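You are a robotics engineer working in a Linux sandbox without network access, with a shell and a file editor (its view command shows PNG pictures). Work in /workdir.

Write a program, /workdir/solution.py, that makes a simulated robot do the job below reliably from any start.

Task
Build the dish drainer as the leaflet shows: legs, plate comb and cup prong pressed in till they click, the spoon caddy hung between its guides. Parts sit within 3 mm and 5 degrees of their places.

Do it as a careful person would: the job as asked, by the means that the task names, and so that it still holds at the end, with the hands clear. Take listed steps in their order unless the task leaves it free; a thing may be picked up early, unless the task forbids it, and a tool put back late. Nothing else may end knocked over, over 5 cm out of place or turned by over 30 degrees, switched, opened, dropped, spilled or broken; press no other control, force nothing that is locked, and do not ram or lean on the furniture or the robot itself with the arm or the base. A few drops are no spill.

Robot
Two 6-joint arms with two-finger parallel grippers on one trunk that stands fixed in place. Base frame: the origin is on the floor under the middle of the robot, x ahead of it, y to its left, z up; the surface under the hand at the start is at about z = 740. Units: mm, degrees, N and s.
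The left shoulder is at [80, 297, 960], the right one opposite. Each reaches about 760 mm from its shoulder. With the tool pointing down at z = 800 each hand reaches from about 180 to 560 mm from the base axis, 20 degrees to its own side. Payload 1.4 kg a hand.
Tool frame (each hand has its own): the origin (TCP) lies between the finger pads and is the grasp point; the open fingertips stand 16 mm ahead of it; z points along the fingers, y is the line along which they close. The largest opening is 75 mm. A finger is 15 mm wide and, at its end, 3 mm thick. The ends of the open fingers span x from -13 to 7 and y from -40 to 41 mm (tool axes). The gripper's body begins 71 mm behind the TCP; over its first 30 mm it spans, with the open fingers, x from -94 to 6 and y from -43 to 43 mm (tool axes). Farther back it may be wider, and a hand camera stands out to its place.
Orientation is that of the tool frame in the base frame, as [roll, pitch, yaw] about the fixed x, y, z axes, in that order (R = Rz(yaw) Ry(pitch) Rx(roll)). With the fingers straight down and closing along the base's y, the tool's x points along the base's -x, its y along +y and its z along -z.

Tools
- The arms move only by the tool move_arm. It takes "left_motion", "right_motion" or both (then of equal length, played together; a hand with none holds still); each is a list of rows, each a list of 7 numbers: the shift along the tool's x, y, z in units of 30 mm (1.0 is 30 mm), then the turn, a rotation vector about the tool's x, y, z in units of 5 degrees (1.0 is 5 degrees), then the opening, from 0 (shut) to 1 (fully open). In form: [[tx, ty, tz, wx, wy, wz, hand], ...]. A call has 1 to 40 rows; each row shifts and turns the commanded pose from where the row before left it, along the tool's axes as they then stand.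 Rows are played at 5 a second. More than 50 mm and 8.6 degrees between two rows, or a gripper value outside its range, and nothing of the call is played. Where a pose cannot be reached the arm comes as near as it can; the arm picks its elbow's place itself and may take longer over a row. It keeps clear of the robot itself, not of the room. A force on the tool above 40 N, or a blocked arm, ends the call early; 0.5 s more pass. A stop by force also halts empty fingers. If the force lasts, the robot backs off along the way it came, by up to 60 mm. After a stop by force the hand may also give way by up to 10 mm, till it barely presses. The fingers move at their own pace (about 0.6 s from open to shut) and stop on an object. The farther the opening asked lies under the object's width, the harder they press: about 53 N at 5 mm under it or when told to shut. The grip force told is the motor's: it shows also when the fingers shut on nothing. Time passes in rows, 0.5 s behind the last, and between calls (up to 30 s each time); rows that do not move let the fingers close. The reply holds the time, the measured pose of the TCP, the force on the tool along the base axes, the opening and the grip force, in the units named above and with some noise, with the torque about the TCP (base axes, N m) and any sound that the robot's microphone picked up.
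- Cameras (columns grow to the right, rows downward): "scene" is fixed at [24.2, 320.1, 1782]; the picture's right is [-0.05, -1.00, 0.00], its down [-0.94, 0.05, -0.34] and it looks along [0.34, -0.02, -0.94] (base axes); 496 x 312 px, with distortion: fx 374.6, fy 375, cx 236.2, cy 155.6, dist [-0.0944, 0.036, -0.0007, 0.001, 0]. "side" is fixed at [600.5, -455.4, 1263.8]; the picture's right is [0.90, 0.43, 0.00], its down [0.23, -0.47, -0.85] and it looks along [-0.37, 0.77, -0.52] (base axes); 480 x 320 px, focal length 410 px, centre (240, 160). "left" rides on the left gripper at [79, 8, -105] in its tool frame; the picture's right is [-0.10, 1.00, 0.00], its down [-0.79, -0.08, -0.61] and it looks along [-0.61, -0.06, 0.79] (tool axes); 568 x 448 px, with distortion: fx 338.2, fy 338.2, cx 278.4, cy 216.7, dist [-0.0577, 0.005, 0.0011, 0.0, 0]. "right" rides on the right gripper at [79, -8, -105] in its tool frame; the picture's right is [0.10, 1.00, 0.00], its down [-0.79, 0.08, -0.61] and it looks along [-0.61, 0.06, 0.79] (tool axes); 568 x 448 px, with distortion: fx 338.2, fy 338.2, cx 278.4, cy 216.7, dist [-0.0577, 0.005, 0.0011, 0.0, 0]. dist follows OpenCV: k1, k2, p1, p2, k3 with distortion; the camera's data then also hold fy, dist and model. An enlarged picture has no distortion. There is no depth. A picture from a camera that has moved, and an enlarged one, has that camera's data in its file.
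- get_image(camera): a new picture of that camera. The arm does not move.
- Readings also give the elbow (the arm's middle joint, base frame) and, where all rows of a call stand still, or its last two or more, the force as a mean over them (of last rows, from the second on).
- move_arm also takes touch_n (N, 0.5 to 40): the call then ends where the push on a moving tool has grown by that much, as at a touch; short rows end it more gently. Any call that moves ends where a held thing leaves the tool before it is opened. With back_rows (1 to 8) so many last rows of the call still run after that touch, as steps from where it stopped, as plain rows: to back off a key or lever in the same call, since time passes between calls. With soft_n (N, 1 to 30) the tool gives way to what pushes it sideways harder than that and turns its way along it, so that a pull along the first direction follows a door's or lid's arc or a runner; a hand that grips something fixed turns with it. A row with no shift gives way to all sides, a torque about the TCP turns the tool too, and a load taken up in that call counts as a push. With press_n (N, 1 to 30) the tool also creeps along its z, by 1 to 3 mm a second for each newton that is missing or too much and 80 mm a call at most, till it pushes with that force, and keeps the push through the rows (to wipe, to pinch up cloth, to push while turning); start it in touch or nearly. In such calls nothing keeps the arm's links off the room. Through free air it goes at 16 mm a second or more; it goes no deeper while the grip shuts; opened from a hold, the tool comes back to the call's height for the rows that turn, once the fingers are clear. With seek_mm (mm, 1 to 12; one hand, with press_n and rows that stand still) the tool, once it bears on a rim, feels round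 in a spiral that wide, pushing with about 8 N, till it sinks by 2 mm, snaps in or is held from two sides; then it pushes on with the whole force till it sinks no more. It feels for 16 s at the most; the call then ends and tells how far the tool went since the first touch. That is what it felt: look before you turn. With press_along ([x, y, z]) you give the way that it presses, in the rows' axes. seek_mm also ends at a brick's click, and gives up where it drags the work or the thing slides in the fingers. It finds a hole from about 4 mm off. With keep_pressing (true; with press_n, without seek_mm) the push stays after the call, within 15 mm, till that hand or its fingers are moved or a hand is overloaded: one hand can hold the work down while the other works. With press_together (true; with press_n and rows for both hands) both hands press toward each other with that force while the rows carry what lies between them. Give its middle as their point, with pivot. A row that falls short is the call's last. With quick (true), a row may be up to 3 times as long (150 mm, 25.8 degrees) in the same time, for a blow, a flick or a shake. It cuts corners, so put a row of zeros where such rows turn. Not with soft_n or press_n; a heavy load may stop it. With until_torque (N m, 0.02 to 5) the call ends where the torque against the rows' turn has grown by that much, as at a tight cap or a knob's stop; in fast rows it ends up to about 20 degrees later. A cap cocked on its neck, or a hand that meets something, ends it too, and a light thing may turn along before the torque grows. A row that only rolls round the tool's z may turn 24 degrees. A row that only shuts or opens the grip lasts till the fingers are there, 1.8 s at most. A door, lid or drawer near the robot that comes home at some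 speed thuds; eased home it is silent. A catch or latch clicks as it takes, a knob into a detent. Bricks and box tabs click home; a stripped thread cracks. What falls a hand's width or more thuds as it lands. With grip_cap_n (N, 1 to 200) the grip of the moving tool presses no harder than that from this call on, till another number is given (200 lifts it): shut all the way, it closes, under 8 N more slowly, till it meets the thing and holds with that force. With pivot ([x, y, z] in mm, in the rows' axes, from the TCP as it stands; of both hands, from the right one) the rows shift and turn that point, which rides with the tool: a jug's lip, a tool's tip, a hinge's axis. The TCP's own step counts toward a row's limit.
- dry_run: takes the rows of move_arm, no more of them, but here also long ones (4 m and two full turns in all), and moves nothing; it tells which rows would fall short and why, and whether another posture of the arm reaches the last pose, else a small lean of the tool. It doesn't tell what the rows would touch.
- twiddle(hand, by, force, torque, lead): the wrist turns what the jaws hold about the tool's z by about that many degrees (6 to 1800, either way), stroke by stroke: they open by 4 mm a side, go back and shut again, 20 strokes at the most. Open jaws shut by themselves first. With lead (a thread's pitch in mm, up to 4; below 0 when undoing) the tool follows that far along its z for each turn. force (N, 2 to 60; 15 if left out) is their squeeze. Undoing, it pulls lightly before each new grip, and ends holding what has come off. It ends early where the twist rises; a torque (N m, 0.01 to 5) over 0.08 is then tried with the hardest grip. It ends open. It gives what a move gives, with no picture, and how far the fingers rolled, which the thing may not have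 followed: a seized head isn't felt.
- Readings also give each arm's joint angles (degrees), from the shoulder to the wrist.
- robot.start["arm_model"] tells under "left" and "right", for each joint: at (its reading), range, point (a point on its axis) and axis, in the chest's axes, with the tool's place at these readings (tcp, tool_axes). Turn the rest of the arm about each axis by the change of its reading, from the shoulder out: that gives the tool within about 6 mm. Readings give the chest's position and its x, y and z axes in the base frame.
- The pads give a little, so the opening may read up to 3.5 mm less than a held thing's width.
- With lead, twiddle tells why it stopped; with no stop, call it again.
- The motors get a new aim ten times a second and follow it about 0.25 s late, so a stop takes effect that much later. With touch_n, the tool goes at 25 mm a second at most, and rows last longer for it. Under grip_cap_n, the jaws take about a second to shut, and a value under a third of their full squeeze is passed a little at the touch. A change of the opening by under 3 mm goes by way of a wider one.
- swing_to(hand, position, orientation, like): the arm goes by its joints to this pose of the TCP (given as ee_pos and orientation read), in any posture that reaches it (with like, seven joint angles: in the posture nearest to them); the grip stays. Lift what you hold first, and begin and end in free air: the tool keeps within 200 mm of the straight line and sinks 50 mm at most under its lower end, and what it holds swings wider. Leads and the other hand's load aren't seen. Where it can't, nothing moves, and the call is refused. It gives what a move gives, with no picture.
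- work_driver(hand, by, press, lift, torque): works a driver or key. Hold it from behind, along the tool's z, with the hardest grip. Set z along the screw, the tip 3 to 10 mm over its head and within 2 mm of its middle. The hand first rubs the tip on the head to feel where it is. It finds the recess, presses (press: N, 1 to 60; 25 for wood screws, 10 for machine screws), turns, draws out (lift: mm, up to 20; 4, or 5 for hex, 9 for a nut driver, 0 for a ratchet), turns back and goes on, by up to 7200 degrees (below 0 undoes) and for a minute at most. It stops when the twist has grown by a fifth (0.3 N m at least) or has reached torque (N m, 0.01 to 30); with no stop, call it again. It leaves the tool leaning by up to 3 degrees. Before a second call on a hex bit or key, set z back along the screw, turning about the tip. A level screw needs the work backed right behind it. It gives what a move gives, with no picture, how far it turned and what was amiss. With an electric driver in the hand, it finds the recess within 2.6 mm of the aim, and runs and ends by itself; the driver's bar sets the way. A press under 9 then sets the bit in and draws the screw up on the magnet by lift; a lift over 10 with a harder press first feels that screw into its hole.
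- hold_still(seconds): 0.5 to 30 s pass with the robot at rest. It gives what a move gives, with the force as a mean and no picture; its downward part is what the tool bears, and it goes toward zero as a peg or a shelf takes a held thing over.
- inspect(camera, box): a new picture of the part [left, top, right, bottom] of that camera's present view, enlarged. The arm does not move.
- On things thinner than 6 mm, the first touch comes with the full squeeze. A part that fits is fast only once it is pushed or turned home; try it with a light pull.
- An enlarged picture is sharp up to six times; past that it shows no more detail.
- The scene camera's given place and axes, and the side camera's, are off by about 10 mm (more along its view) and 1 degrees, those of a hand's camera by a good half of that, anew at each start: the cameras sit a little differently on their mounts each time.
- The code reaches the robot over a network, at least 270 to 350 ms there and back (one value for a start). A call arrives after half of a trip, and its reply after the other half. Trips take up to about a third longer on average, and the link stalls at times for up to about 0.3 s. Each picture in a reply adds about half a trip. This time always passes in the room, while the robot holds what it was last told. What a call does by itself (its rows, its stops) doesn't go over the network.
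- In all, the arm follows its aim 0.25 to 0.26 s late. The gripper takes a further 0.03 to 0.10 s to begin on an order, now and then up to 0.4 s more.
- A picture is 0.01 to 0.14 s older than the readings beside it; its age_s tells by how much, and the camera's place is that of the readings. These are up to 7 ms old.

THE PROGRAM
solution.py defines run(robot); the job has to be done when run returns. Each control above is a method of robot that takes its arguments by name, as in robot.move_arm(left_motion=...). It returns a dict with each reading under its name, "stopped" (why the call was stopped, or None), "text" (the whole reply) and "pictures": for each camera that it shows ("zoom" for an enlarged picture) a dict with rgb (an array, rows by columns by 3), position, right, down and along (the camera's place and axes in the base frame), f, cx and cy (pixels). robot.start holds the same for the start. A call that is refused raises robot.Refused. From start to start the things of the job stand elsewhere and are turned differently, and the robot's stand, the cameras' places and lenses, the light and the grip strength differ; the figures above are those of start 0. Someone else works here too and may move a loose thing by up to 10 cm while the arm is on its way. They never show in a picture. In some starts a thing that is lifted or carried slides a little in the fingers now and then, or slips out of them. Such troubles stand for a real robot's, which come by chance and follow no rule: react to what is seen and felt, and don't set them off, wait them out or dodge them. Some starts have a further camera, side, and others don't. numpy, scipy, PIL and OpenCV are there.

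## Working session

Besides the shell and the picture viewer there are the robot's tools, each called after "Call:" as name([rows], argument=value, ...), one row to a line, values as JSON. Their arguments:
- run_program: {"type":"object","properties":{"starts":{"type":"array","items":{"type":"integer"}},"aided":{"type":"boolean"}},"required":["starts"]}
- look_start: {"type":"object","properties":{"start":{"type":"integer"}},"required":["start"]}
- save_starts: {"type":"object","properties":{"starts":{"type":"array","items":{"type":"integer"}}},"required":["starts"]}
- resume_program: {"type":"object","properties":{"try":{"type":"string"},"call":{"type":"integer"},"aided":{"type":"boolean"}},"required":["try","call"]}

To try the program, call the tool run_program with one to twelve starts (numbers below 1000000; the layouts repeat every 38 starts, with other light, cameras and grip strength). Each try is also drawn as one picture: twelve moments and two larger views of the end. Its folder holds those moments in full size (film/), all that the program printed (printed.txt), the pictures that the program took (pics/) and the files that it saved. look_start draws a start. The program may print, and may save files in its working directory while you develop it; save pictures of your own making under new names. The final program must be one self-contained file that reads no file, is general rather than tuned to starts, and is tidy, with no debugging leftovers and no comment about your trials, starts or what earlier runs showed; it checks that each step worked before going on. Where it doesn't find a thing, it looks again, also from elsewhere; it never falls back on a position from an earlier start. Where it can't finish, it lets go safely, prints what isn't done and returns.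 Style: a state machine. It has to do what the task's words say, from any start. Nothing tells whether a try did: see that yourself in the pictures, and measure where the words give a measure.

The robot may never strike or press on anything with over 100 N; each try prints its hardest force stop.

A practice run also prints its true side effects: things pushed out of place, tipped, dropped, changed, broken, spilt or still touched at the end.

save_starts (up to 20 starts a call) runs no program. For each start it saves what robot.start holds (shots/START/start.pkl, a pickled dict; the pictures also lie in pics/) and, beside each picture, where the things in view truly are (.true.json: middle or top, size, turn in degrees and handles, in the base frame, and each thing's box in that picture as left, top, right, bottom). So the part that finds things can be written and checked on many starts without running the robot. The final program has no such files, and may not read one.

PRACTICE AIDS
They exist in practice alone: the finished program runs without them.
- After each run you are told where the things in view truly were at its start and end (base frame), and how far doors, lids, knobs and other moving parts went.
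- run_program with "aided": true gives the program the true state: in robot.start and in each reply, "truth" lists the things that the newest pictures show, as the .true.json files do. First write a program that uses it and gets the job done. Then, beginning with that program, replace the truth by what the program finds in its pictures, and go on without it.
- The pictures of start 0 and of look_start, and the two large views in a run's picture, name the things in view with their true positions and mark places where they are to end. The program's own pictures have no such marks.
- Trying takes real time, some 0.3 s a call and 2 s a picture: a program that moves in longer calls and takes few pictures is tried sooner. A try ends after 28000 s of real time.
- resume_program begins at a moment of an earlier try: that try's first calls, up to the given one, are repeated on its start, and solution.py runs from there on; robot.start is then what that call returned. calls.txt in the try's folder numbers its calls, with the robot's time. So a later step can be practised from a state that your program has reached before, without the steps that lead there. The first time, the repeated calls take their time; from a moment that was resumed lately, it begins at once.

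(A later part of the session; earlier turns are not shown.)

```bash
cd /workdir; cat src/h_find.py src/i_plan.py; cat dev/dbg.py dev/build.py dev/sub.py dev/mo.py; ls runs | tail -30
```

```text
# -------------------------------------------------------------------------------------------------------- finding

Guess = namedtuple('Guess', 'parent local sigmas')
Candidate = namedtuple('Candidate', 'worth guess view pose', defaults=(0.0, None, None, None))
first = itemgetter(0)


class Finder:
    """Finds things whose place isn't known: patches of their colour are tried against their shape."""

    CERTAIN, LIKELY = 0.87, 0.72    # worths of a candidate

    def __init__(self, scene):
        self.scene = scene

    def unexplained(self, camera, view, thing):
        """Where the picture has the thing's colour and no known thing accounts for that."""
        alike = view.likeness(thing.kind.colour)
        for other in self.scene.things:
            colours = {thing.kind.colour, other.kind.colour}
            similar = len(colours) == 1 or colours == {'grey', 'white'} and thing.name != 'leg' or other.name == 'leaflet'
            if similar and other.found and other is not thing and not (thing.fitted and other is thing.parent):
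                alike *= 1 - view.silhouette(other.shape.solids, inv(camera.pose()) @ other.pose())
        return alike

    def patches(self, camera, thing):
        """The likeliest places (x, y, floor): the thing's colour in a patch of its size, and not round about."""
        basket, grid, found = self.scene.basket, ground_grid(thing.shape.radius / 10), []
        floors = [(TABLE + BASKET_SEAT[2, 3] * thing.fitted, True)]
        if thing in self.scene.inserts and basket.found:
            floors.append((basket.pose()[2, 3] + 5, basket.covers(grid)))
        self.scene.view(camera)
        maps = [(view, self.unexplained(camera, view, thing)) for view in sorted(camera.views, key=lambda view: view.f[0])]
        for floor, allowed in floors:
            points = apply(inv(camera.pose()), grid + (0, 0, floor + 0.7 * thing.shape.centre[2]))
            ground = np.zeros(grid.shape[:2], np.float32)
            for view, alike in maps:
                ground = np.where(view.shows(points), sample(alike, view.project(points)), ground)
            around = [ndimage.shift(cv2.blur(ground, (3, 3)), (11 * np.cos(a), 11 * np.sin(a)), order=0, mode='nearest')
                      for a in np.arange(16) * np.pi / 8]
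            blobs = (cv2.GaussianBlur(ground, (0, 0), 3.5) - np.sort(around, axis=0)[9:13].mean(0)) * allowed
            found += [(value, *grid[row, column, :2], floor) for value, (column, row) in peaks(blobs, 4, 5) if value > 0.03]
        return [place for _, *place in sorted(found, reverse=True)[:4]]

    def guesses(self, camera, view, thing, x, y, floor):
        """The ways of resting near a place in which the thing's edges suit the picture best."""
        scene, back, rated = self.scene, inv(camera.pose()), []
        blockers = scene.blockers(camera, thing)
        if thing.shape.radius < 100 and (scene.tray.covers((x, y, TABLE)) or scene.pan.covers((x, y, TABLE))):
            floor = max(floor, TABLE + 4)
        for rest in thing.kind.rests:
            sigmas = (5, 3, 6, 8) if tilt_of(rest) else (5, 0.3, 0.1, 6)
            for yaw in yaws_of(thing.kind, rest, 7.5 if thing.shape.radius > 100 else 15):
                pose = resting(thing.shape, rest, x, y, floor, yaw)
                match = yaw < 360 / MARKS.get(thing.name, (1,))[0] and Match(view, thing.shape, back @ pose, blockers)
                if match and match.amount > LEAST_EDGE:
                    pixels = view.project(apply(back, apply(pose, thing.shape.centre) + np.eye(3, k=-1)))
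                    slope = (pixels[1:] - pixels[0]).T
                    size = thing.shape.radius * norm(slope.T).max()
                    rated += [(value, Guess(None, shift(*np.linalg.solve(slope, way)) @ pose, sigmas))
                              for value, way in match.slide(0.6 * size, int(np.clip(size / 40, 2, 5)), 1)]
        return [guess for _, guess in sorted(rated, key=lambda pair: -pair[0])[:6]]

    def rate(self, camera, view, thing, guess, former):
        """What the guess is worth, by its edges and by how much more of its colour is within its outline than outside."""
        thing.put(guess.parent, guess.local, *guess.sigmas)
        fit, thing.found = self.scene.fit(camera, view, thing), False
        if fit is None or fit.score < self.scene.SEEN + 6 / (fit.amount + 10):
            return Candidate()
        alike, inside = self.unexplained(camera, view, thing), view.silhouette(thing.shape.solids, fit.pose)
        near = cv2.dilate(inside, np.ones((3, 3)), iterations=2 + int(np.sqrt(inside.sum()) / 12)) - inside
        agreement = (alike * inside).sum() / (inside.sum() + 1) - (alike * near).sum() / (near.sum() + 1)
        turn = self.turn_by_marks(camera, view, thing, fit.pose, former) if thing.name in MARKS else np.eye(4)
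        if turn is None or agreement < 0.1:
            return Candidate()
        worth = fit.score + min(agreement, 0.3) + 0.1 * agreement + 0.1 * (guess.parent is not None)
        return Candidate(worth, guess._replace(local=guess.local @ turn), view, fit.pose @ turn)

    def turn_by_marks(self, camera, view, thing, pose, former):
        """The turn that puts the thing's marks where the picture has them. Where that isn't clear, the one that comes
        nearest to its former pose, if it had one."""
        count, colour, marks = MARKS[thing.name]
        log = np.log(view.smooth + 4)
        tint = cv2.dilate(log[..., 1] - log[..., 0] if colour == 'teal' else view.likeness(colour), np.ones((5, 5)))
        turns = [rot(2, 360 * k / count) for k in range(count)]
        shown = [sample(tint, view.project(apply(pose @ turn, marks))).min() for turn in turns]
        if np.diff(np.sort(shown))[-1] > 0.1:
            return turns[np.argmax(shown)]
        return None if former is None else max(turns, key=lambda turn: np.trace(inv(former) @ camera.pose() @ pose @ turn))

    def find(self, camera, thing):
        """Looks closely at the thing's seats, then at what may be it in the whole picture. True if it is found."""
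        scene, best = self.scene, Candidate()
        former, thing.found = thing.pose(), False
        known = former if former[2, 3] > 0 else None
        for support, seat in [] if thing.fitted else scene.free_seats(thing):
            if best.worth < self.CERTAIN:
                view = scene.view(camera, apply(support.pose() @ seat, thing.shape.centre), thing.shape.radius + 15)
                best = max(best, self.rate(camera, view, thing, Guess(support, seat, (0.7, 1, 1.5, 1)), known), key=first)
        for x, y, floor in self.patches(camera, thing) if best.worth < self.CERTAIN else ():
            if best.worth < self.CERTAIN:
                view = scene.view(camera, (x, y, floor + thing.shape.centre[2]), thing.shape.radius + 30)
                best = max([best] + [self.rate(camera, view, thing, guess, known)
                                     for guess in self.guesses(camera, view, thing, x, y, floor)], key=first)
        if best.worth > self.LIKELY:
            self.adopt(camera, thing, best)
        else:
            thing.put(None, former, 5, 1, 1, 3)
            thing.found = False
        return thing.found

    def adopt(self, camera, thing, candidate):
        """A guess that came from the picture itself says nothing of where the thing is; the fit alone does."""
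        scene, (parent, local, (sideways, up, tilt, turn)) = self.scene, candidate.guess
        thing.put(parent, local, sideways if parent else 100, up, tilt, turn if parent else 30)
        scene.accept(camera, thing, refine(candidate.view, thing.shape, inv(camera.pose()) @ thing.pose(),
                                           scene.doubt(camera, thing), scene.blockers(camera, thing), candidate.pose, 1))
        if thing not in scene.large and parent is None and scene.tray.covers(thing.centre()):
            thing.ride_on(scene.tray, 0, 0, 0, 0)
# ------------------------------------------------------------------------------------------------------- planning

HOVER = 90.0    # how far over a grasp or a place the hand comes and goes

# One carry: the arm, its grasp on the part as it now stands, and where the part goes, on which support.
Carry = namedtuple('Carry', 'cost arm grasp support seat final')


def strain(joints):
    """How awkward a posture is; infinite where the arm can't take it."""
    _, _, elbow, pitch, bend, roll = np.moveaxis(joints, -1, 0)
    possible = ((joints > JOINT_LOW + 3) & (joints < JOINT_HIGH - 3)).all(-1) & (elbow > 35)
    cost = (np.maximum(55 - elbow, 0) / 15) ** 2 + (np.maximum(pitch - 72, 0) / 10) ** 2 + (bend / 30) ** 2 + (roll / 80) ** 2
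    return np.where(possible, cost, np.inf)


def clearance(body, pose, cloud):
    """How far a body at this pose stays from the points and from the table."""
    points = apply(inv(pose), cloud)
    points = points[body.bounds.outside_by(points) < 40]
    return body.outside_by(points).min(initial=min(40, apply(pose, body.corners)[:, 2].min() - TABLE))


class GraspCosts:
    """For each arm, pose of a part and grasp, the cost of having the hand there. Until an entry is checked for
    collisions it is only a lower bound."""

    def __init__(self, arms, part, poses, grasps, cloud):
        self.part, self.poses, self.grasps, self.cloud = part, np.array(poses), grasps, cloud
        self.holds = part.kind.turns @ np.array([grasp.pose for grasp in grasps])[:, None]
        self.tools = self.poses[:, None, None] @ self.holds
        self.options = np.array([strain(arm.joints_for(self.tools))
                                 + 0.1 * strain(arm.joints_for(shift(z=60) @ self.tools)) for arm in arms])
        self.options += np.array([grasp.cost for grasp in grasps])[:, None] / 2
        self.costs, self.checked = self.options.min(-1), set()

    def turn(self, entry):
        return self.options[entry].argmin()

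    def holds_up(self, entry):
        """Makes the cost of an entry (arm, pose, grasp) exact; False if that raised it."""
        before = self.costs[entry]
        cloud = np.vstack([self.cloud, apply(self.poses[entry[1]], self.part.shape.cloud)])
        while (option := (*entry, self.turn(entry))) not in self.checked and np.isfinite(self.options[option]):
            self.checked.add(option)
            gap = clearance(gripper_body(self.grasps[entry[2]].opening), self.tools[option[1:]], cloud)
            self.options[option] += (max(7 - gap, 0) / 2.5) ** 2 if gap > 0.5 else np.inf
        self.costs[entry] = self.options[entry].min()
        return self.costs[entry] == before

    def grasp(self, entry):
        return self.grasps[entry[2]]._replace(pose=self.holds[entry[2], self.turn(entry)])


class Planner:
    RELAY = 8.0     # the cost of putting a part down on the way
    CELL = 2        # mm in the map of the table

    def __init__(self, scene):
        self.scene = scene
        self.table = np.zeros(ground_grid(self.CELL).shape[:2], np.uint8)   # where there is known to be table

    def cloud(self, without=None):
        return np.vstack([np.zeros((0, 3))] + [apply(thing.pose(), thing.shape.cloud) for thing in self.scene.things
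                                               if thing.found and thing is not without])

    def cells(self, points):
        return (np.clip(points[..., :2], AREA[0], AREA[1] - self.CELL) - AREA[0]) / self.CELL

    def map_table(self, camera, view):
        """The table lies under and between the things, and goes on as far as the picture shows the same colour."""
        cloud, between = self.cloud(), np.zeros_like(self.table)
        cv2.fillConvexPoly(between, cv2.convexHull(self.cells(cloud[cloud[:, 2] < TABLE + 3]).astype(np.int32)), 1)
        points = apply(inv(camera.pose()), ground_grid(self.CELL) + (0, 0, TABLE))
        log = np.log(sample(view.smooth, view.project(points)) + 4)
        tint = cv2.blur(np.dstack([log[..., ::2] - log[..., 1:2], log[..., 1] / 5]), (3, 3))
        bare = (between > 0) & ~np.any([thing.covers(ground_grid(self.CELL)) for thing in self.scene.large], axis=0)
        alike = (norm(tint - np.median(tint[bare], axis=0)) < 0.11) & view.shows(points)
        _, regions = cv2.connectedComponents(cv2.morphologyEx(alike | between, cv2.MORPH_OPEN, np.ones((7, 7))))
        whole = cv2.morphologyEx(np.uint8(regions == np.median(regions[between > 0])), cv2.MORPH_CLOSE, np.ones((25, 25)),
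                                 borderValue=0)
        self.table = cv2.erode(whole, np.ones((15, 15))) | between

    def over_table(self, point):
        return sample(self.table, self.cells(point[:2] + 50 * np.array(QUADRANTS))).all()

    def spots(self, part, rests):
        """Free places (support, seat) on the table, the tray or the pan; those nearest to both arms."""
        free, grid = self.table.copy(), ground_grid(15 if len(rests) == 1 else 40).reshape(-1, 3)
        free[tuple(self.cells(self.cloud(part)).astype(int).T[::-1])] = 0
        room = cv2.distanceTransform(free, cv2.DIST_L2, 5) * self.CELL
        grid, poses = grid[sample(room, self.cells(grid)) > 12], []
        for rest in rests:
            for yaw in yaws_of(part.kind, rest, 30):
                pose = resting(part.shape, rest, 0, 0, TABLE, yaw)
                outline = np.unique(apply(pose, part.shape.cloud) * (1, 1, 0) // 4, axis=0) * 4 + 2
                poses += [shift(*point) @ pose for point in grid[sample(room, self.cells(grid[:, None] + outline)).min(1) > 9]]
        poses.sort(key=lambda pose: sum(norm(pose[:3, 3] - arm_base(hand)) for hand in SIDE))
        places = []
        for pose in poses[:1200]:
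            support = next((thing for thing in (self.scene.tray, self.scene.pan) if thing.covers(pose[:3, 3])), None)
            places.append((support, inv(support.pose()) @ shift(z=4) @ pose if support else pose))
        return places

    def costs(self, part, places, arms, grasps):
        return GraspCosts(arms, part, [pose_on(*place) for place in places], grasps, self.cloud(part))

    def surcharge(self, part, support, seat):
        """How awkward this place makes the later steps."""
        if part is not self.scene.basket:
            return 0.0
        return sum(min(self.costs(later, [(support, seat @ BASKET_PLACES[later.name])], self.scene.arms,
                                  later.kind.grasps).costs.min(), 40) for later in self.scene.inserts)

    def next_carry(self, part, goals):
        """The first carry of the cheapest way to one of the goals, or None. It thinks of putting the part down on the
        way, and of rarer grasps, only where it sees no good way without."""
        best = self.cheapest(part, goals, [], part.kind.grasps)
        if best is None or best.cost > 1.6 * self.RELAY:
            seats = [place for place in self.scene.free_seats(part) if part.name == 'leg']
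            best = self.cheapest(part, goals, seats or self.spots(part, part.kind.rests[:1]), part.kind.grasps)
        if best is None:
            best = self.cheapest(part, goals, seats + self.spots(part, part.kind.rests), part.kind.grasps + part.kind.rescues)
        return best

    def cheapest(self, part, goals, stops, grasps):
        """Finds the cost still to go from each place, backward from the goals; then checks the best way for
        collisions, and does that over till the best way holds up."""
        arms, places = self.scene.arms, goals + stops
        table = self.costs(part, places, arms, grasps)
        if part.parent in arms:
            first_arms, pick = [part.parent], None
            width = round(part.parent.width)
            drop = self.costs(part, places, first_arms, [Grasp(inv(part.local), width, min(width + 14, 75), 0)])
        else:
            first_arms, pick, drop = arms, self.costs(part, [(None, part.pose())], arms, grasps), table
        ends = [self.surcharge(part, *goal) for goal in goals]
        ends = np.r_[ends - np.min(ends), np.full(len(stops), np.inf)]
        while True:
            to_go = [ends]
            for _ in range(3 * bool(stops)):
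                onward = (table.costs + to_go[-1][:, None]).min(1, keepdims=True)
                to_go.append(np.where(np.isfinite(ends), ends, self.RELAY + (table.costs + onward).min((0, 2))))
            total = drop.costs + to_go.pop()[:, None] + (pick.costs if pick else 0)
            arm, place, grasp = entry = np.unravel_index(total.argmin(), total.shape)
            if np.isinf(total[entry]):
                return None
            checks = [(drop, entry)] + [(pick, (arm, 0, grasp))] * bool(pick)
            support, seat = places[place]
            carry = (Carry(total[entry], first_arms[arm], pick.grasp((arm, 0, grasp)), support, seat, place < len(goals)) if pick else
                     Carry(total[entry], first_arms[arm], drop.grasps[0], support, seat @ part.kind.turns[drop.turn(entry)], place < len(goals)))
            while place >= len(goals):
                total = table.costs[:, place:place + 1] + table.costs + to_go.pop()[:, None]
                arm, later, grasp = np.unravel_index(total.argmin(), total.shape)
                checks += [(table, (arm, place, grasp)), (table, (arm, later, grasp))]
                place = later
            if all([costs.holds_up(entry) for costs, entry in checks]):
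                return carry

    def route(self, arm, goal):
        """Joint angles to pass on the way to the goal, so that the hand and its load keep clear of the things."""
        cloud, start = self.cloud(arm.held), arm.joints
        bodies = [(gripper_body(round(max(arm.width, arm.opening))), np.eye(4))]
        if arm.held:
            bodies.append((Body([arm.held.shape.bounds]), arm.held.local))

        def gap_at(joints):
            tool = shift(*arm.errors[:3]) @ tool_pose(arm.hand, joints + arm.joint_errors(arm.causes))
            return min(clearance(body, tool @ local, cloud) for body, local in bodies)

        wanted, best = min(28, 0.8 * gap_at(start), 0.8 * gap_at(goal)), None
        for shoulder, elbow in ((0, 0), (5, 0), (10, 4), (16, 6), (20, 20), (28, 15), (35, 35)):
            lift = np.array([0, -shoulder, elbow, 0, 0, 0])
            corners = np.clip([start, start + lift, goal + lift, goal], JOINT_LOW + 1, JOINT_HIGH - 1)
            path = np.vstack([np.linspace(a, b, int(abs(b - a).max() / 3) + 2)[1:] for a, b in zip(corners, corners[1:])])
            gap = min(map(gap_at, path))
            if best is None or gap > best[0] + 1:
                best = gap, path
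            if gap >= wanted:
                break
        return best[1]
# ---- development wrapper: records calls, draws fits
import pickle as _pk, os as _os, time as _time, traceback as _tb
np.set_printoptions(precision=1, suppress=True, linewidth=200)
def _pack(r):
    if not isinstance(r,dict) or not r.get('pictures'): return r
    return dict(r,pictures={k:dict(p,rgb=cv2.imencode('.png',p['rgb'])[1]) for k,p in r['pictures'].items()})
class Rec:
    def __init__(s, robot):
        s._r=robot; s.start=robot.start; s.Refused=robot.Refused; s.log=[]; s.truth=[]; s.t=0
    def __getattr__(s, name):
        f=getattr(s._r,name)
        def g(**k):
            if len(s.log)>900: raise SystemError('too many calls')
            try: r=f(**k)
            except s.Refused as e: s.log.append((name,k,str(e))); LOG('REFUSED',name,e); raise
            s.log.append((name,k,_pack(r)));s.t=r.get('time',s.t)
            if 'pictures' not in r or not r['pictures']:
                x={a:b for a,b in r.items() if not a.startswith(('left','right','chest','stopped in','stops so')) and a not in('text','time','pictures','truth') and b}
                if x: LOG('  EXTRA',x)
            else: s.truth=r.get('truth') or []
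            return r
        return g
_REC=None; _LOG=[]; _OV={}; _SUM=[]; _J=[]
def LOG(*a): _LOG.append('[%d] '%len(_REC.log)+' '.join(str(round(x,2) if isinstance(x,float) else x) for x in a))
def _draw(S,camera,view,shape,pose,ok,bl,name):
    n=len(_REC.log)
    if _OV.get('v') is not view: _OV.update(v=view,im=cv2.resize(view.rgb,None,fx=2,fy=2,interpolation=cv2.INTER_CUBIC))
    im=_OV['im'];m=Match(view,shape,pose,bl)
    for q in ((m.pixels[m.weight>.1]+.5)*2-.5).round().astype(int): im[q[1],q[0]]=im[q[1],q[0]+1]=(0,0,255) if ok else (255,0,0)
    cv2.imwrite('ov_%03d.jpg'%n,im[...,::-1],[1,88])
def _true(th):
    ts=[t for t in _REC.truth if t['name'].endswith(th.name)]
    return min(ts,key=lambda t:norm(t['centre']-th.centre())) if ts else None
def _terr(th):
    t=_true(th);return '' if t is None else th.centre()-t['centre']
_obs=Scene.observe
def _observe(S,camera,view,thing,*a,**k):
    before=inv(camera.pose())@thing.pose();fits=[];f0=S.fit
    def fit(*a,**k):
        f=f0(*a,**k);fits.append(f);return f
    S.fit=fit
    try: r=_obs(S,camera,view,thing,*a,**k)
    finally: del S.fit
    if fits[0] is not None:
        now=inv(camera.pose())@thing.pose()
        LOG('   see',camera.name,thing.name+'*'*isinstance(thing.parent,Arm),{True:'ok',False:'NO',None:'??'}[r],' '.join('%.2f/%d'%(f.score,f.amount) for f in fits if f),to_move(inv(before)@now),'T',_terr(thing))
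        _draw(S,camera,view,thing.shape,now,r,S.blockers(camera,thing),thing.name)
    return r
Scene.observe=_observe
def _wrap(cls,name,pre=None,post=None):
    f=getattr(cls,name)
    def g(s,*a,**k):
        if pre: pre(s,*a,**k)
        r=f(s,*a,**k)
        if post: post(s,r,*a,**k)
        return r
    g.__name__=name;setattr(cls,name,g)
def _state(name):
    def pre(s):
        LOG('STATE',name,s.part and s.part.name,'t=%.0f'%_REC.t);_J[:]=[s]
        if name=='approach': _SUM.append(' %s:%s'%(s.part.name[:3],s.arm.hand[0]))
        if name in('set_down','recover'): _SUM.append({'set_down':'_','recover':'!'}[name])
        if name=='release': LOG('  height',s.height())
    _wrap(Job,name,pre)
for _n in 'survey search calibrate choose approach grip carry set_down seat press pull release recover finish verify'.split():
    if hasattr(Job,_n): _state(_n)
_wrap(Job,'replan',post=lambda s,r:LOG('PLAN',s.part.name,s.arm.hand,s.plan.cost,'lean',180-tilt_of(s.plan.grasp.pose),s.plan.grasp.pose[:3,3],'w',s.plan.grasp.width,s.plan.final,pose_on(s.plan.support,s.plan.seat)[:3,3]))
def _lowered(a,r,goal,points,tol=None):
    m=a.miss(goal,points);LOG('  lower',r,tol,'miss',m.mean(0),'max',norm(m[:,:2]).max(),'rot',to_move(goal@inv(a.pose()))[3:],'F',a.force,'h',_J[0].height() if a.held else '')
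    if tol is None and a.held and _J[0].plan.final: _SUM.append('(%.0f)'%_J[0].height())
_wrap(Arm,'lower',post=_lowered)
_wrap(Arm,'nudge',pre=lambda a,m,p:setattr(a,'_p',a.pose()),post=lambda a,r,m,p:LOG('      nudge',m,'went',apply(a.pose()@inv(a._p),p)-p,'F',a.force))
_wrap(Arm,'push',post=lambda a,r,g,p,f:(LOG('  push',f,'miss',a.miss(g,(0,0,0)),'F',a.force,a.sounds),f>2 and 'snap' in a.sounds and _SUM.append('*%d'%f)))
_wrap(Arm,'set_opening',post=lambda a,r,*x:LOG('  width',a.width,a.force))
_wrap(Finder,'rate',post=lambda s,r,c,v,th,g,f:r.worth>0 and LOG('   rate',c.name,th.name,r.worth))
_wrap(Finder,'find',post=lambda s,r,c,th:LOG('FIND',c.name,th.name,r,th.centre(),tilt_of(th.pose())))
_wrap(Setback,'__init__',pre=lambda s,t:LOG('SETBACK',t))
_run=run
def run(robot):
    global _REC
    _REC=Rec(robot);t=_time.time();c=_time.process_time()
    try: _run(_REC)
    except Exception: print(_tb.format_exc()[-900:]); LOG(_tb.format_exc())
    finally:
        open('log.txt','w').write('\n'.join(_LOG)+'\n')
        if not _os.environ.get('REPLAY'): _pk.dump(dict(start=robot.start,log=_REC.log),open('rec.pkl','wb'))
        print(''.join(_SUM),'| wall %.0f cpu %.0f'%(_time.time()-t,_time.process_time()-c))
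"""python dev/build.py [extra files...]  -> solution.py ; lib only -> dev/lib.py"""
import glob,sys
parts=sorted(glob.glob('/workdir/src/[a-z]_*.py'))
text='\n\n\n'.join(open(p).read().rstrip('\n') for p in parts)+'\n'
open('/workdir/dev/lib.py','w').write(text)
if sys.argv[1:]!=['lib']:
    for e in sys.argv[1:]: text+='\n\n'+open('/workdir/dev/'+e).read()
    open('/workdir/solution.py','w').write(text)
def sub(path,a,b,cnt=1):
    path=path if path.startswith('/') else '/workdir/src/'+path
    s=open(path).read(); assert a in s,(path,a); assert cnt!=1 or s.count(a)==1,(path,a,s.count(a)); open(path,'w').write(s.replace(a,b))
def between(path,a,b,new):
    path='/workdir/src/'+path;s=open(path).read();i=s.index(a);j=s.index(b,i) if b else len(s);open(path,'w').write(s[:i]+new+s[j:])
"""mo.py run cols scale n1 n2 ... [crop=x0,y0,x1,y1]  -> /tmp/m.jpg"""
import sys
from common import *
run,cols,sc=sys.argv[1],int(sys.argv[2]),float(sys.argv[3]);a=sys.argv[4:];c=None
if a[-1].startswith('crop'): c=list(map(int,a.pop()[5:].split(',')))
d=run if run.startswith('/') else glob.glob(f'/workdir/runs/{run}')[0]
ims=[]
for n in a:
    im=cv2.imread(f'{d}/ov_{int(n):03d}.jpg')[...,::-1]
    if c: im=im[c[1]:c[3],c[0]:c[2]]
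    ims.append(label(cv2.resize(im,None,fx=sc,fy=sc,interpolation=cv2.INTER_AREA),n))
montage(ims,cols,'/tmp/m.jpg')
007_start36
008_start11
009_start11
010_start11
011_start11
011_start16
011_start23
012_start24
013_start24
014_start38
014_start39
014_start40
014_start41
014_start42
014_start43
014_start44
014_start45
014_start46
014_start47
014_start48
014_start49
015_start38
015_start39
015_start41
016_start38
016_start39
016_start41
016_start44
016_start47
016_start49
```

```bash
cd /workdir/runs; for s in 38 39 41 44 47 49; do echo == $s; cat 016_start$s/printed.txt | tail -8; done; grep -n "STATE.*prong" 016_start41/log.txt | head -40
```

```text
== 38
The dish drainer is built.
 leg:l(2)*12 leg:l(2)*12 leg:l(1)*12 leg:l(1)*12 bas:l(1) com:l(0) pro:l(6)(5)*15 cad:l(1) | wall 680 cpu 53
== 39
approach: the basket is not where it was
The dish drainer is built.
 leg:l(1)*12 leg:l(1)*12 leg:r(3)*8 leg:r(2)*12 bas:l! bas:l(3)(1) com:r(1) pro:r(6)(6)(5)*12 cad:r(7)(6)(6)(8)(7)(8)(2) | wall 1245 cpu 113
== 41
seat: the basket is not where it was
carry: the basket is not where it was
carry: the basket is not where it was
Not fitted: prong, caddy
 leg:l(1)*12 leg:l(1)*12 leg:l(2)*12 leg:r(13)(2)*12 bas:l(14)(2) com:r_ com:l(1) pro:r(6)!!(60)(20)(-20)(-52) | wall 796 cpu 62
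== 44
The dish drainer is built.
 leg:l(1)*12 leg:l(1)*12 leg:l(14)(1)*8 leg:l(1)*12 bas:l(1) com:l(0) pro:l(5)*12 cad:l(1) | wall 694 cpu 50
== 47
set_down: the caddy is not in the hand as it should be
The dish drainer is built.
 leg:l(16)(14)(1)*8 leg:l(1) leg:r(2)*12 leg:r(0)*8 bas:l(1) com:r_ com:l(0) pro:r(5)*12 cad:r_!_ cad:l(6)(1) | wall 912 cpu 68
== 49
The dish drainer is built.
 leg:l(2)*12 leg:l(1)*12 leg:l(1)*8 leg:r(2)*8 bas:l(2) com:l(0) pro:r(5)*12 cad:r_ cad:l(1) cad:l(-0) | wall 805 cpu 62
811:[373] STATE approach prong t=594
826:[386] STATE grip prong t=622
830:[389] STATE carry prong t=628
837:[391] STATE seat prong t=633
883:[414] STATE recover prong t=660
884:[415] STATE survey prong t=664
890:[421] STATE search prong t=669
891:[421] STATE choose prong t=669
893:[421] STATE carry prong t=669
901:[423] STATE recover prong t=677
902:[423] STATE survey prong t=677
908:[429] STATE search prong t=683
909:[429] STATE choose prong t=683
911:[429] STATE carry prong t=683
919:[431] STATE finish prong t=692
```

```bash
cd /workdir/runs; sed -n 735,920p 016_start41/log.txt | cut -c1-190
```

```text
[336]    see left comb ok 0.71/266 0.73/267 [ 0.1 -0.1  0.7  0.2  0.1 -0. ] T [-5.7 -0.9  1.4]
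[336]    see left caddy ok 0.74/80 0.78/67 [ 0.5  1.  -0.1 -0.1 -0.2 -0.4] T [-3.9 -5.6 -0.9]
[338]    see left tray ok 0.46/133 0.46/131 [-0.2  0.7  0.2 -0.  -0.1  0. ] T [-6.  -1.7 -0.6]
[338]    see left comb ok 0.68/263 0.69/263 [-0.1  0.1  0.5  0.1  0.1 -0. ] T [-5.8 -1.1  1.5]
[338]    see left caddy ok 0.69/36 0.86/24 [ 2.2  1.5 -0.3  0.  -0.4 -0.4] T [-2.5 -7.7 -1.2]
[339]       nudge [ 1.9 -0.4 -3.5 -0.1  0.1  0. ] went [ 0.3  1.6 -6.8] F [-3.4  2.2  0.7]
[340]       nudge [ 1.8 -1.3  0.  -0.1 -0.1 -0.1] went [ 2.3 -1.6 -1.1] F [-2.1  3.1  0.3]
[341]       nudge [ 0.5 -0.4 -3.5 -0.1 -0.  -0.1] went [ 1.5 -1.5 -3.5] F [ 0.1 -2.5  0. ]
[342]       nudge [-0.3  0.4 -1.4  0.   0.1  0.1] went [-0.2  0.2 -1.3] F [0.1 0.9 0.3]
[343]       nudge [-0.2  0.3 -0.7  0.   0.   0. ] went [ 0.2 -0.1  0.2] F [ 0.6 -0.6  0.8]
[344]       nudge [-0.3  0.3 -0.8  0.   0.   0. ] went [ 0.  -0.1  0.1] F [-0.3 -1.1  1.3]
[345]       nudge [-0.3  0.4 -0.8  0.   0.   0. ] went [-1.3  1.2 -2.7] F [ 0.3 -0.7  0.8]
[345]   lower True 1.2 miss [ 0.7 -0.5  1.4] max 0.89 rot [-0.1 -0.   0.1] F [ 0.3 -0.7  0.8] h 
[345] STATE grip comb t=552
[346]   width 38.9 [-1.8  2.1  0.1]
[348]    see left comb* ok 0.68/232 0.68/232 [-0.2  0.8  0.7  0.3  0.1 -0.1] T [-4.9 -0.9  2.4]
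[348]    see left tray ok 0.50/236 0.50/236 [ 1.8 -0.8  0.4 -0.  -0.2 -0.2] T [-6.2 -1.9 -0.7]
[348]    see left caddy ok 0.64/140 0.64/147 [-1.1 -1.  -0.5 -0.9  0.7 -0.6] T [-3.  -7.3 -1.5]
[348]    see left prong ok 0.81/11 0.81/11 [ 0.6  0.3  0.2 -0.  -0.1  0.1] T [-6.1 -3.1 -0.2]
[348] STATE carry comb t=557
[348] PLAN comb left 1.2 lean 9.74 [ 1.  -0.  33.8] w 39 True [504.  207.7 816. ]
[350]    see left comb* ok 0.58/232 0.59/232 [ 0.  -0.   0.1  0.   0.   0. ] T [-2.8 -0.1 -1.2]
[350]    see left tray ok 0.72/65 0.69/65 [-0.4  0.6  0.1 -0.  -0.   0.1] T [-6.3 -1.9 -0.7]
[350]    see left basket ok 0.69/866 0.69/870 [-0.2 -0.1  0.   0.  -0.  -0. ] T [-3.8 -0.9 -0.6]
[350]    see left pan NO 0.04/83 0.03/85 [0. 0. 0. 0. 0. 0.] T [-33.8  11.7  -0.7]
[350]    see left caddy ok 0.38/23 0.66/27 [-1.8 -4.2 -0.9  0.8 -0.6  0.9] T [-7.9 -5.  -2. ]
[350] STATE seat comb t=564
[352]    see left comb* ok 0.58/232 0.58/232 [ 0. -0.  0. -0. -0. -0.] T [-2.5 -0.7 -0.6]
[352]    see left tray ok 0.47/55 [ 0.3 -0.1  0.6  0.  -0.1 -0. ] T [-6.3 -1.7 -0.7]
[352]    see left basket ok 0.69/864 0.70/863 [-0.5  0.2 -0.1  0.  -0.  -0.1] T [-3.7 -0.8 -0.6]
[352]    see left pan NO 0.03/71 0.07/77 [0. 0. 0. 0. 0. 0.] T [-33.8  11.8  -0.7]
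[352]    see left leg ?? 0.42/26 [0. 0. 0. 0. 0. 0.] T [-37.8   9.7  -0.5]
[354]    see left comb* ok 0.57/232 0.57/232 [0. 0. 0. 0. 0. 0.] T [-3.2 -0.9 -0.8]
[354]    see left tray ?? 0.40/49 [0. 0. 0. 0. 0. 0.] T [-6.3 -1.7 -0.7]
[354]    see left basket ok 0.68/826 0.68/827 [ 0.3 -0.1  0.1  0.  -0.  -0. ] T [-3.7 -0.9 -0.6]
[354]    see left pan NO 0.00/70 0.03/72 [0. 0. 0. 0. 0. 0.] T [-33.8  11.8  -0.7]
[354]    see left leg ?? 0.39/32 [0. 0. 0. 0. 0. 0.] T [-37.8   9.7  -0.5]
[355]       nudge [ 2.4  0.4  0.  -0.  -0.   0.1] went [-0.1  0.7 -4.4] F [-2.4  0.1 -0.6]
[356]       nudge [ 2.4 -0.   0.  -0.1 -0.2 -0. ] went [4.1 0.7 1.1] F [-2.9 -0.2 -0.7]
[357]       nudge [ 0.2 -0.4 -2.7 -0.  -0.1 -0. ] went [ 0.4 -0.2 -0.1] F [-2.2  0.2  0. ]
[358]       nudge [-0.1 -0.3 -2.6 -0.  -0.  -0.1] went [ 0.9 -0.7 -2. ] F [0.6 0.  0.2]
[359]       nudge [-0.6  0.  -1.4 -0.  -0.  -0.1] went [-0.2 -0.4 -2.7] F [0.5 0.3 0.1]
[359]   lower True 1.5 miss [-0.9  0.5  0.3] max 0.97 rot [-0.2 -0.1 -0. ] F [0.5 0.3 0.1] h 16.83
[360]    see left comb* ok 0.61/228 0.61/228 [0. 0. 0. 0. 0. 0.] T [-2.9 -1.5 -0.8]
[360]    see left pan NO 0.02/72 0.04/70 [0. 0. 0. 0. 0. 0.] T [-33.8  11.8  -0.7]
[360]    see left tray ?? 0.38/36 [0. 0. 0. 0. 0. 0.] T [-6.3 -1.7 -0.7]
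[360]    see left basket ok 0.68/554 0.68/554 [ 0.2  0.1  0.2  0.  -0.1 -0. ] T [-3.7 -0.8 -0.6]
[361]       nudge [-0.4  0.1 -3.5 -0.1 -0.  -0. ] went [-0.3 -0.5 -4.4] F [ 0.7 -1.1  0.7]
[362]       nudge [-0.3  0.4 -1.   0.  -0.  -0. ] went [-1.2 -0.2 -2.7] F [-1.2  0.4 -0.8]
[363]       nudge [ 0.4  0.5  0.6  0.  -0.1  0.1] went [0.4 1.2 0.1] F [ 0.1 -0.2 -0.1]
[363]   lower True 0.6 miss [ 0.4 -0.3  0.9] max 0.47 rot [ 0.  -0.2 -0. ] F [ 0.1 -0.2 -0.1] h 9.65
[364]       nudge [ 0.   0.  -3.5  0.   0.   0. ] went [ 0.1 -0.  -1.5] F [ 1.2 -1.2  0.2]
[365]       nudge [ 0.   0.  -3.5  0.   0.   0. ] went [-0.  -0.1 -4.7] F [1.1 0.1 0.4]
[366]       nudge [ 0.   0.  -3.5  0.   0.   0. ] went [ 0.1  0.9 -2.2] F [ 0.2 -0.9  1.1]
[367]       nudge [ 0.   0.  -3.1  0.   0.   0. ] went [ 0.  -0.6 -0.1] F [-1.  -0.8  1.7]
[368]   EXTRA {'heard': 'snap'}
[368]       nudge [ 0.   0.  -3.1  0.   0.   0. ] went [ 0.7  0.2 -0.6] F [ 2.9 -2.6  4.5]
[368]   lower False None miss [-0.5 -0.6 -4.6] max 0.84 rot [ 0.1  0.2 -0.1] F [ 2.9 -2.6  4.5] h 0.63
[369]    see left comb* ok 0.57/232 0.57/232 [0. 0. 0. 0. 0. 0.] T [-3.4 -0.2 -1. ]
[369]    see left tray NO 0.19/17 [0. 0. 0. 0. 0. 0.] T [-6.3 -1.7 -0.7]
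[369]    see left basket ok 0.65/747 0.65/747 [-0.6  0.6  0.4  0.1 -0.  -0. ] T [-3.6 -1.4 -0.6]
[369]    see left pan NO 0.00/58 [0. 0. 0. 0. 0. 0.] T [-33.6  12.2  -0.6]
[369]    see left leg ?? 0.43/26 [0. 0. 0. 0. 0. 0.] T [-37.5  10.2  -0.5]
[369]    see left leg ok 0.50/28 [ 0.6  0.4  0.4  0.1  0.1 -0.2] T [-35.9  14.4  -1.4]
[369] STATE press comb t=586
[369] STATE release comb t=586
[369]   height 0.18
[370]   push 1 miss [ 0.7  1.4 -0.1] F [ 3.1 -0.9  2.1] snap
[371]   width 50.9 [-0.1  0.   0.1]
[373]    see left tray ok 0.53/148 0.52/148 [ 0.1 -1.4 -1.1  0.   0.2 -0.2] T [-6.3 -1.8 -0.7]
[373]    see left basket ok 0.67/1196 0.67/1195 [ 0.7 -0.9  0.1 -0.  -0.   0. ] T [-4.2 -1.9 -0.6]
[373]    see left pan NO 0.03/79 0.06/84 [0. 0. 0. 0. 0. 0.] T [-34.1  11.8  -0.6]
[373]    see left comb ok 0.75/237 [-0.   0.  -0.1  0.   0.1  0.1] T [-3.3 -2.  -1.6]
[373]    see left caddy ok 0.69/46 0.69/46 [1.  0.4 0.2 0.1 0.1 0.8] T [-7.5 -5.8 -2. ]
[373] STATE choose comb t=594
[373] PLAN prong right 1.68 lean 35.0 [ 0.  0. 38.] w 19 True [496.1  83.  817.1]
[373] STATE approach prong t=594
[376]    see right tray ok 0.71/145 0.78/144 [-1.7 -0.8 -0.  -0.   0.1  0. ] T [-6.8 -0.7 -0.7]
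[376]    see right prong ok 0.81/60 0.82/60 [ 0.3  2.  -0.5  0.   0.2 -0.1] T [-6.  -0.  -0.3]
[378]    see right tray ok 0.69/161 0.71/162 [-0.6  0.5 -0.1  0.   0.   0.1] T [-5.5  1.5 -0.8]
[378]    see right prong ok 0.73/129 0.78/129 [-0.8 -0.7  0.3  0.   0.2 -0.1] T [-6.2 -0.  -0.3]
[380]    see right tray ok 0.58/160 0.67/157 [2.2 0.  0.2 0.1 0.1 0.3] T [-6.3 -0.8 -0.7]
[380]    see right prong ok 0.74/135 0.78/135 [-1.1  0.8  0.6 -0.1 -0.1 -0.2] T [-7.  -0.9  0.1]
[380]    see right caddy ?? 0.49/15 0.65/14 [0. 0. 0. 0. 0. 0.] T [-8.2 -4.1 -2. ]
[381]       nudge [-0.1 -0.2 -3.5 -0.   0.1  0.1] went [-0.2 -1.2 -4.8] F [-3.4  0.4  0.7]
[382]       nudge [ 0.   0.4 -3.5 -0.   0.   0.2] went [-1.8  1.3 -6.6] F [-5.5 -0.6  0.4]
[383]       nudge [ 1.  -0.3 -3.2 -0.  -0.1  0. ] went [ 1.4 -0.8 -2.9] F [ 1.  -0.5  0.6]
[384]       nudge [ 0.2  0.1 -1.4  0.  -0.1  0.1] went [-0.3  0.6 -0.4] F [-1.8 -0.4  0.5]
[385]       nudge [ 0.4 -0.2 -1.2 -0.  -0.1  0. ] went [ 0.1 -0.4 -0.5] F [-0.5  0.5  0.8]
[386]       nudge [ 0.3  0.  -0.9  0.  -0.1  0. ] went [-0.3  0.4 -1.1] F [-1.9 -0.6  0.1]
[386]   lower True 1.2 miss [ 0.9 -0.3 -0.4] max 0.96 rot [ 0.  -0.4  0. ] F [-1.9 -0.6  0.1] h 
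[386] STATE grip prong t=622
[387]   width 17.6 [ 0.9 -0.1  2.2]
[389]    see right prong* ok 0.77/85 0.77/85 [ 1.7  1.1 -0.3  0.3 -0.4  0.1] T [-5.9  0.9 -0.6]
[389]    see right tray ok 0.80/157 0.80/157 [-0.4  0.   0.2  0.   0.1 -0. ] T [-6.5  0.3 -0.7]
[389] STATE carry prong t=628
[389] PLAN prong right 0.11 lean 34.66 [-0.1 -0.2 38.5] w 18 True [496.4  83.2 817.1]
[391]    see right prong* ok 0.69/84 0.69/84 [-0.  -0.   0.   0.  -0.1 -0. ] T [-2.8 -1.3  1.5]
[391]    see right basket ok 0.60/1009 0.61/1008 [-0.4  0.8  1.9  0.   0.4 -0.2] T [-4.1 -2.  -0.4]
[391]    see right pan NO 0.08/42 [0. 0. 0. 0. 0. 0.] T [-34.   11.8  -0.5]
[391]    see right comb ok 0.64/367 [ 0.1 -0.   0.1 -0.  -0.1 -0. ] T [-3.2 -2.  -1.3]
[391]    see right leg ?? 0.29/20 [0. 0. 0. 0. 0. 0.] T [-37.5   9.9  -0.2]
[391] STATE seat prong t=633
[393]    see right prong* ok 0.65/84 0.65/84 [ 0.  0. -0. -0.  0.  0.] T [-4.1 -1.3  0.8]
[393]    see right basket ok 0.61/1020 0.62/1020 [-0.4  0.2  0.8 -0.   0.2 -0. ] T [-4.3 -2.2 -0.4]
[393]    see right pan ?? 0.41/60 0.48/74 [0. 0. 0. 0. 0. 0.] T [-34.2  11.6  -0.4]
[393]    see right comb ok 0.70/357 [ 0.1 -0.   0.2 -0.  -0.1 -0. ] T [-3.4 -2.1 -1.3]
[393]    see right leg ?? 0.31/18 [0. 0. 0. 0. 0. 0.] T [-37.6   9.8  -0.1]
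[393]    see right tray ?? 0.50/19 [0. 0. 0. 0. 0. 0.] T [-7.1  0.2 -0.8]
[395]    see right prong* ok 0.67/84 0.68/86 [0. 0. 0. 0. 0. 0.] T [-4.  -2.1 -0.1]
[395]    see right basket ok 0.62/947 0.62/948 [ 0.1 -0.2 -0.5 -0.   0.   0. ] T [-4.3 -2.3 -0.4]
[395]    see right pan NO 0.06/24 [0. 0. 0. 0. 0. 0.] T [-34.2  11.5  -0.5]
[395]    see right comb ok 0.69/356 [ 0. -0. -0. -0. -0.  0.] T [-3.4 -2.2 -1.3]
[395]    see right leg ?? 0.27/10 [0. 0. 0. 0. 0. 0.] T [-37.7   9.7  -0.1]
[396]       nudge [ 0.7 -0.5 -3.5 -0.   0.  -0. ] went [-0.3 -0.2 -6.4] F [0.7 0.2 0.5]
[397]       nudge [ 0.8 -0.5 -3.5  0.  -0.  -0. ] went [ 0.3  0.2 -3.5] F [-0.2  0.   0.8]
[398]       nudge [ 0.7 -0.5 -1.7  0.1 -0.1 -0. ] went [ 1.1 -1.5 -3.9] F [-1.1 -0.8  1.1]
[398]   lower True 1.5 miss [0.1 0.6 1.1] max 0.58 rot [ 0.  -0.3  0. ] F [-1.1 -0.8  1.1] h 15.87
[399]    see right prong* ok 0.67/75 0.68/75 [0. 0. 0. 0. 0. 0.] T [-4.5 -1.6 -0.5]
[399]    see right basket ok 0.57/301 0.59/303 [-0.5 -0.2  0.   0.   0.1  0. ] T [-4.4 -2.4 -0.5]
[399]    see right pan NO 0.03/18 [0. 0. 0. 0. 0. 0.] T [-34.3  11.5  -0.5]
[399]    see right comb ok 0.73/180 [ 0.1 -0.1  0.2  0.  -0.   0. ] T [-3.5 -2.2 -1.2]
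[400]       nudge [ 0.   0.6 -3.3  0.  -0.1  0. ] went [ 1.2  1.  -2.4] F [ 1.9  1.2 -0.4]
[401]       nudge [-0.6  0.1 -1.8  0.   0.   0.1] went [-1.5 -1.9 -4.1] F [1.1 1.4 0.6]
[402]       nudge [ 0.2  1.1  0.6  0.1 -0.1  0.1] went [-0.3  0.3 -0. ] F [0.6 1.  0.9]
[403]       nudge [ 0.4  0.9  0.6  0.1 -0.1  0.1] went [ 0.2 -0.  -0.1] F [-0.5 -1.2 -0.3]
[404]       nudge [ 0.2  1.   0.7  0.  -0.1  0.1] went [2.9 1.  2.5] F [ 1.5  1.6 -0.6]
[405]       nudge [-1.3  0.4  0.   0.   0.  -0. ] went [-1.2  1.  -0.5] F [ 0.1 -0.5  0.7]
[406]       nudge [-0.7 -0.2  0.   0.   0.  -0.1] went [-0.9 -0.6 -0.7] F [0.4 0.9 0.5]
[406]   lower True 0.6 miss [-0.4  0.3 -0.2] max 0.48 rot [ 0.2 -0.1 -0.1] F [0.4 0.9 0.5] h 10.68
[407]       nudge [ 0.   0.  -3.5  0.   0.   0. ] went [ 0.2  0.2 -3.2] F [1.5 0.8 1.8]
[408]       nudge [ 0.   0.  -3.5  0.   0.   0. ] went [ 0.2  0.  -1.1] F [2.  2.6 3.3]
[409]       nudge [ 0.   0.  -3.5  0.   0.   0. ] went [ 0.7 -0.3 -0.2] F [3.3 2.4 4.2]
[410]       nudge [ 0.   0.  -3.5  0.   0.   0. ] went [-0.8  1.  -0.3] F [0.5 1.3 5.6]
[410]   lower False None miss [-0.6 -0.6 -9.8] max 0.84 rot [-0.4  0.4 -0.2] F [0.5 1.3 5.6] h 5.83
[411]    see right prong* ok 0.59/74 0.59/76 [0. 0. 0. 0. 0. 0.] T [-4.3 -1.8  0.4]
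[411]    see right basket ok 0.63/746 0.63/747 [-0.6  0.2  0.1  0.   0.2  0. ] T [-4.4 -1.3 -0.5]
[411]    see right pan NO 0.18/48 [0. 0. 0. 0. 0. 0.] T [-34.2  11.5  -0.5]
[411]    see right comb ok 0.72/288 [ 0.  -0.1  0.  -0.  -0.   0. ] T [-4.5 -1.2 -1.2]
[411]    see right leg ?? 0.32/11 [0. 0. 0. 0. 0. 0.] T [-37.8   9.6  -0.1]
[411]    see right leg NO 0.21/18 [0. 0. 0. 0. 0. 0.] T [-30.2  13.4  -1.4]
[414]    see right prong* ok 0.61/84 0.60/84 [0. 0. 0. 0. 0. 0.] T [-3.2 -2.3  0.9]
[414]    see right basket NO 0.11/922 0.13/977 [0. 0. 0. 0. 0. 0.] T [-2.4  9.6 52.5]
[414]    see right pan NO 0.05/28 [0. 0. 0. 0. 0. 0.] T [-34.3  11.5  -0.5]
[414]    see right comb NO 0.09/347 [0. 0. 0. 0. 0. 0.] T [-3.5  9.8 51.8]
[414]    see right leg ?? 0.23/12 [0. 0. 0. 0. 0. 0.] T [-37.8   9.6  -0.1]
[414]    see right tray ok 0.62/20 [ 0.5 -1.3 -0.4 -0.1 -0.2 -0.7] T [-7.4  0.6 -0.9]
[414] SETBACK the basket is not where it was
[414] STATE recover prong t=660
[415] STATE survey prong t=664
[417]    see scene tray ok 0.56/535 0.64/535 [-2.3  1.7  0.3  0.1 -0.   0.2] T [-5.8  2.8 -0.8]
[418]    see scene leaflet ok 0.59/236 0.61/236 [-0.3 -1.6  0.9  0.   0.   0. ] T 
[419]    see scene basket NO 0.18/1554 0.23/1546 [0. 0. 0. 0. 0. 0.] T [-2.2  7.3 52.5]
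[420]    see side basket ok 0.42/371 0.41/368 [ 16.  -20.1 -61.   -2.5  -0.8  -0.5] T [-1.9  7.5 52.5]
[421]    see scene caddy ok 0.68/206 0.77/178 [-3.1  2.1 -0.4 -0.5  1.2 -0.2] T [-6.2 -0.9 -2.2]
[421] STATE search prong t=669
[421] STATE choose prong t=669
[421] PLAN prong right 0.1 lean 34.63 [-0.1 -0.2 38.5] w 18 True [496.2  80.4 817. ]
[421] STATE carry prong t=669
[421] PLAN prong right 0.1 lean 34.63 [-0.1 -0.2 38.5] w 18 True [496.2  80.4 817. ]
[423]    see right prong* ok 0.70/84 0.70/86 [0. 0. 0. 0. 0. 0.] T [-3.3 -2.8  0.7]
[423]    see right basket NO 0.12/1029 0.12/1009 [0. 0. 0. 0. 0. 0.] T [-1.9  7.4 52.5]
[423]    see right pan NO 0.09/70 0.21/78 [0. 0. 0. 0. 0. 0.] T [-33.8   9.3  -0.5]
[423]    see right comb NO 0.09/367 [0. 0. 0. 0. 0. 0.] T [-2.8  7.6 51.8]
[423]    see right leg NO 0.18/21 [0. 0. 0. 0. 0. 0.] T [-36.9   7.6  -0.1]
[423] SETBACK the basket is not where it was
[423] STATE recover prong t=677
[423] STATE survey prong t=677
[425]    see scene tray ok 0.65/540 0.64/540 [-0.1 -0.1  0.1  0.  -0.   0. ] T [-6.7  0.4 -0.8]
[426]    see scene leaflet ok 0.61/236 0.62/236 [-0.1 -0.6  0.7  0.   0.   0. ] T 
[427]    see scene basket NO 0.18/1554 0.23/1544 [0. 0. 0. 0. 0. 0.] T [-2.   6.8 52.5]
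[428]    see side basket ok 0.42/203 0.34/207 [ 2.1 -1.  -0.1  0.1 -0.1 -0. ] T [-1.3  7.1 52.5]
[429]    see scene caddy ok 0.77/177 0.77/177 [ 0.1  0.1 -0.4 -0.1  0.  -0. ] T [-6.3 -1.3 -2.5]
[429] STATE search prong t=683
[429] STATE choose prong t=683
[429] PLAN prong right 0.1 lean 34.63 [-0.1 -0.2 38.5] w 18 True [496.6  80.1 817. ]
[429] STATE carry prong t=683
[429] PLAN prong right 0.1 lean 34.63 [-0.1 -0.2 38.5] w 18 True [496.6  80.1 817. ]
[431]    see right prong* ok 0.72/85 0.74/84 [0. 0. 0. 0. 0. 0.] T [-3.1 -3.2  0.4]
[431]    see right basket NO 0.11/984 0.12/909 [0. 0. 0. 0. 0. 0.] T [-1.3  7.1 52.5]
[431]    see right pan NO 0.16/39 [0. 0. 0. 0. 0. 0.] T [-33.2   8.9  -0.5]
[431]    see right comb NO 0.08/367 [0. 0. 0. 0. 0. 0.] T [-2.1  7.2 51.8]
[431]    see right leg ?? 0.25/16 [0. 0. 0. 0. 0. 0.] T [-36.    7.4  -0.1]
[431] SETBACK the basket is not where it was
[431] STATE finish prong t=692
[432]       nudge [ 0.   0.  -3.5  0.   0.   0. ] went [ -1.   -0.5 -12.8] F [4.4 4.6 1.6]
```

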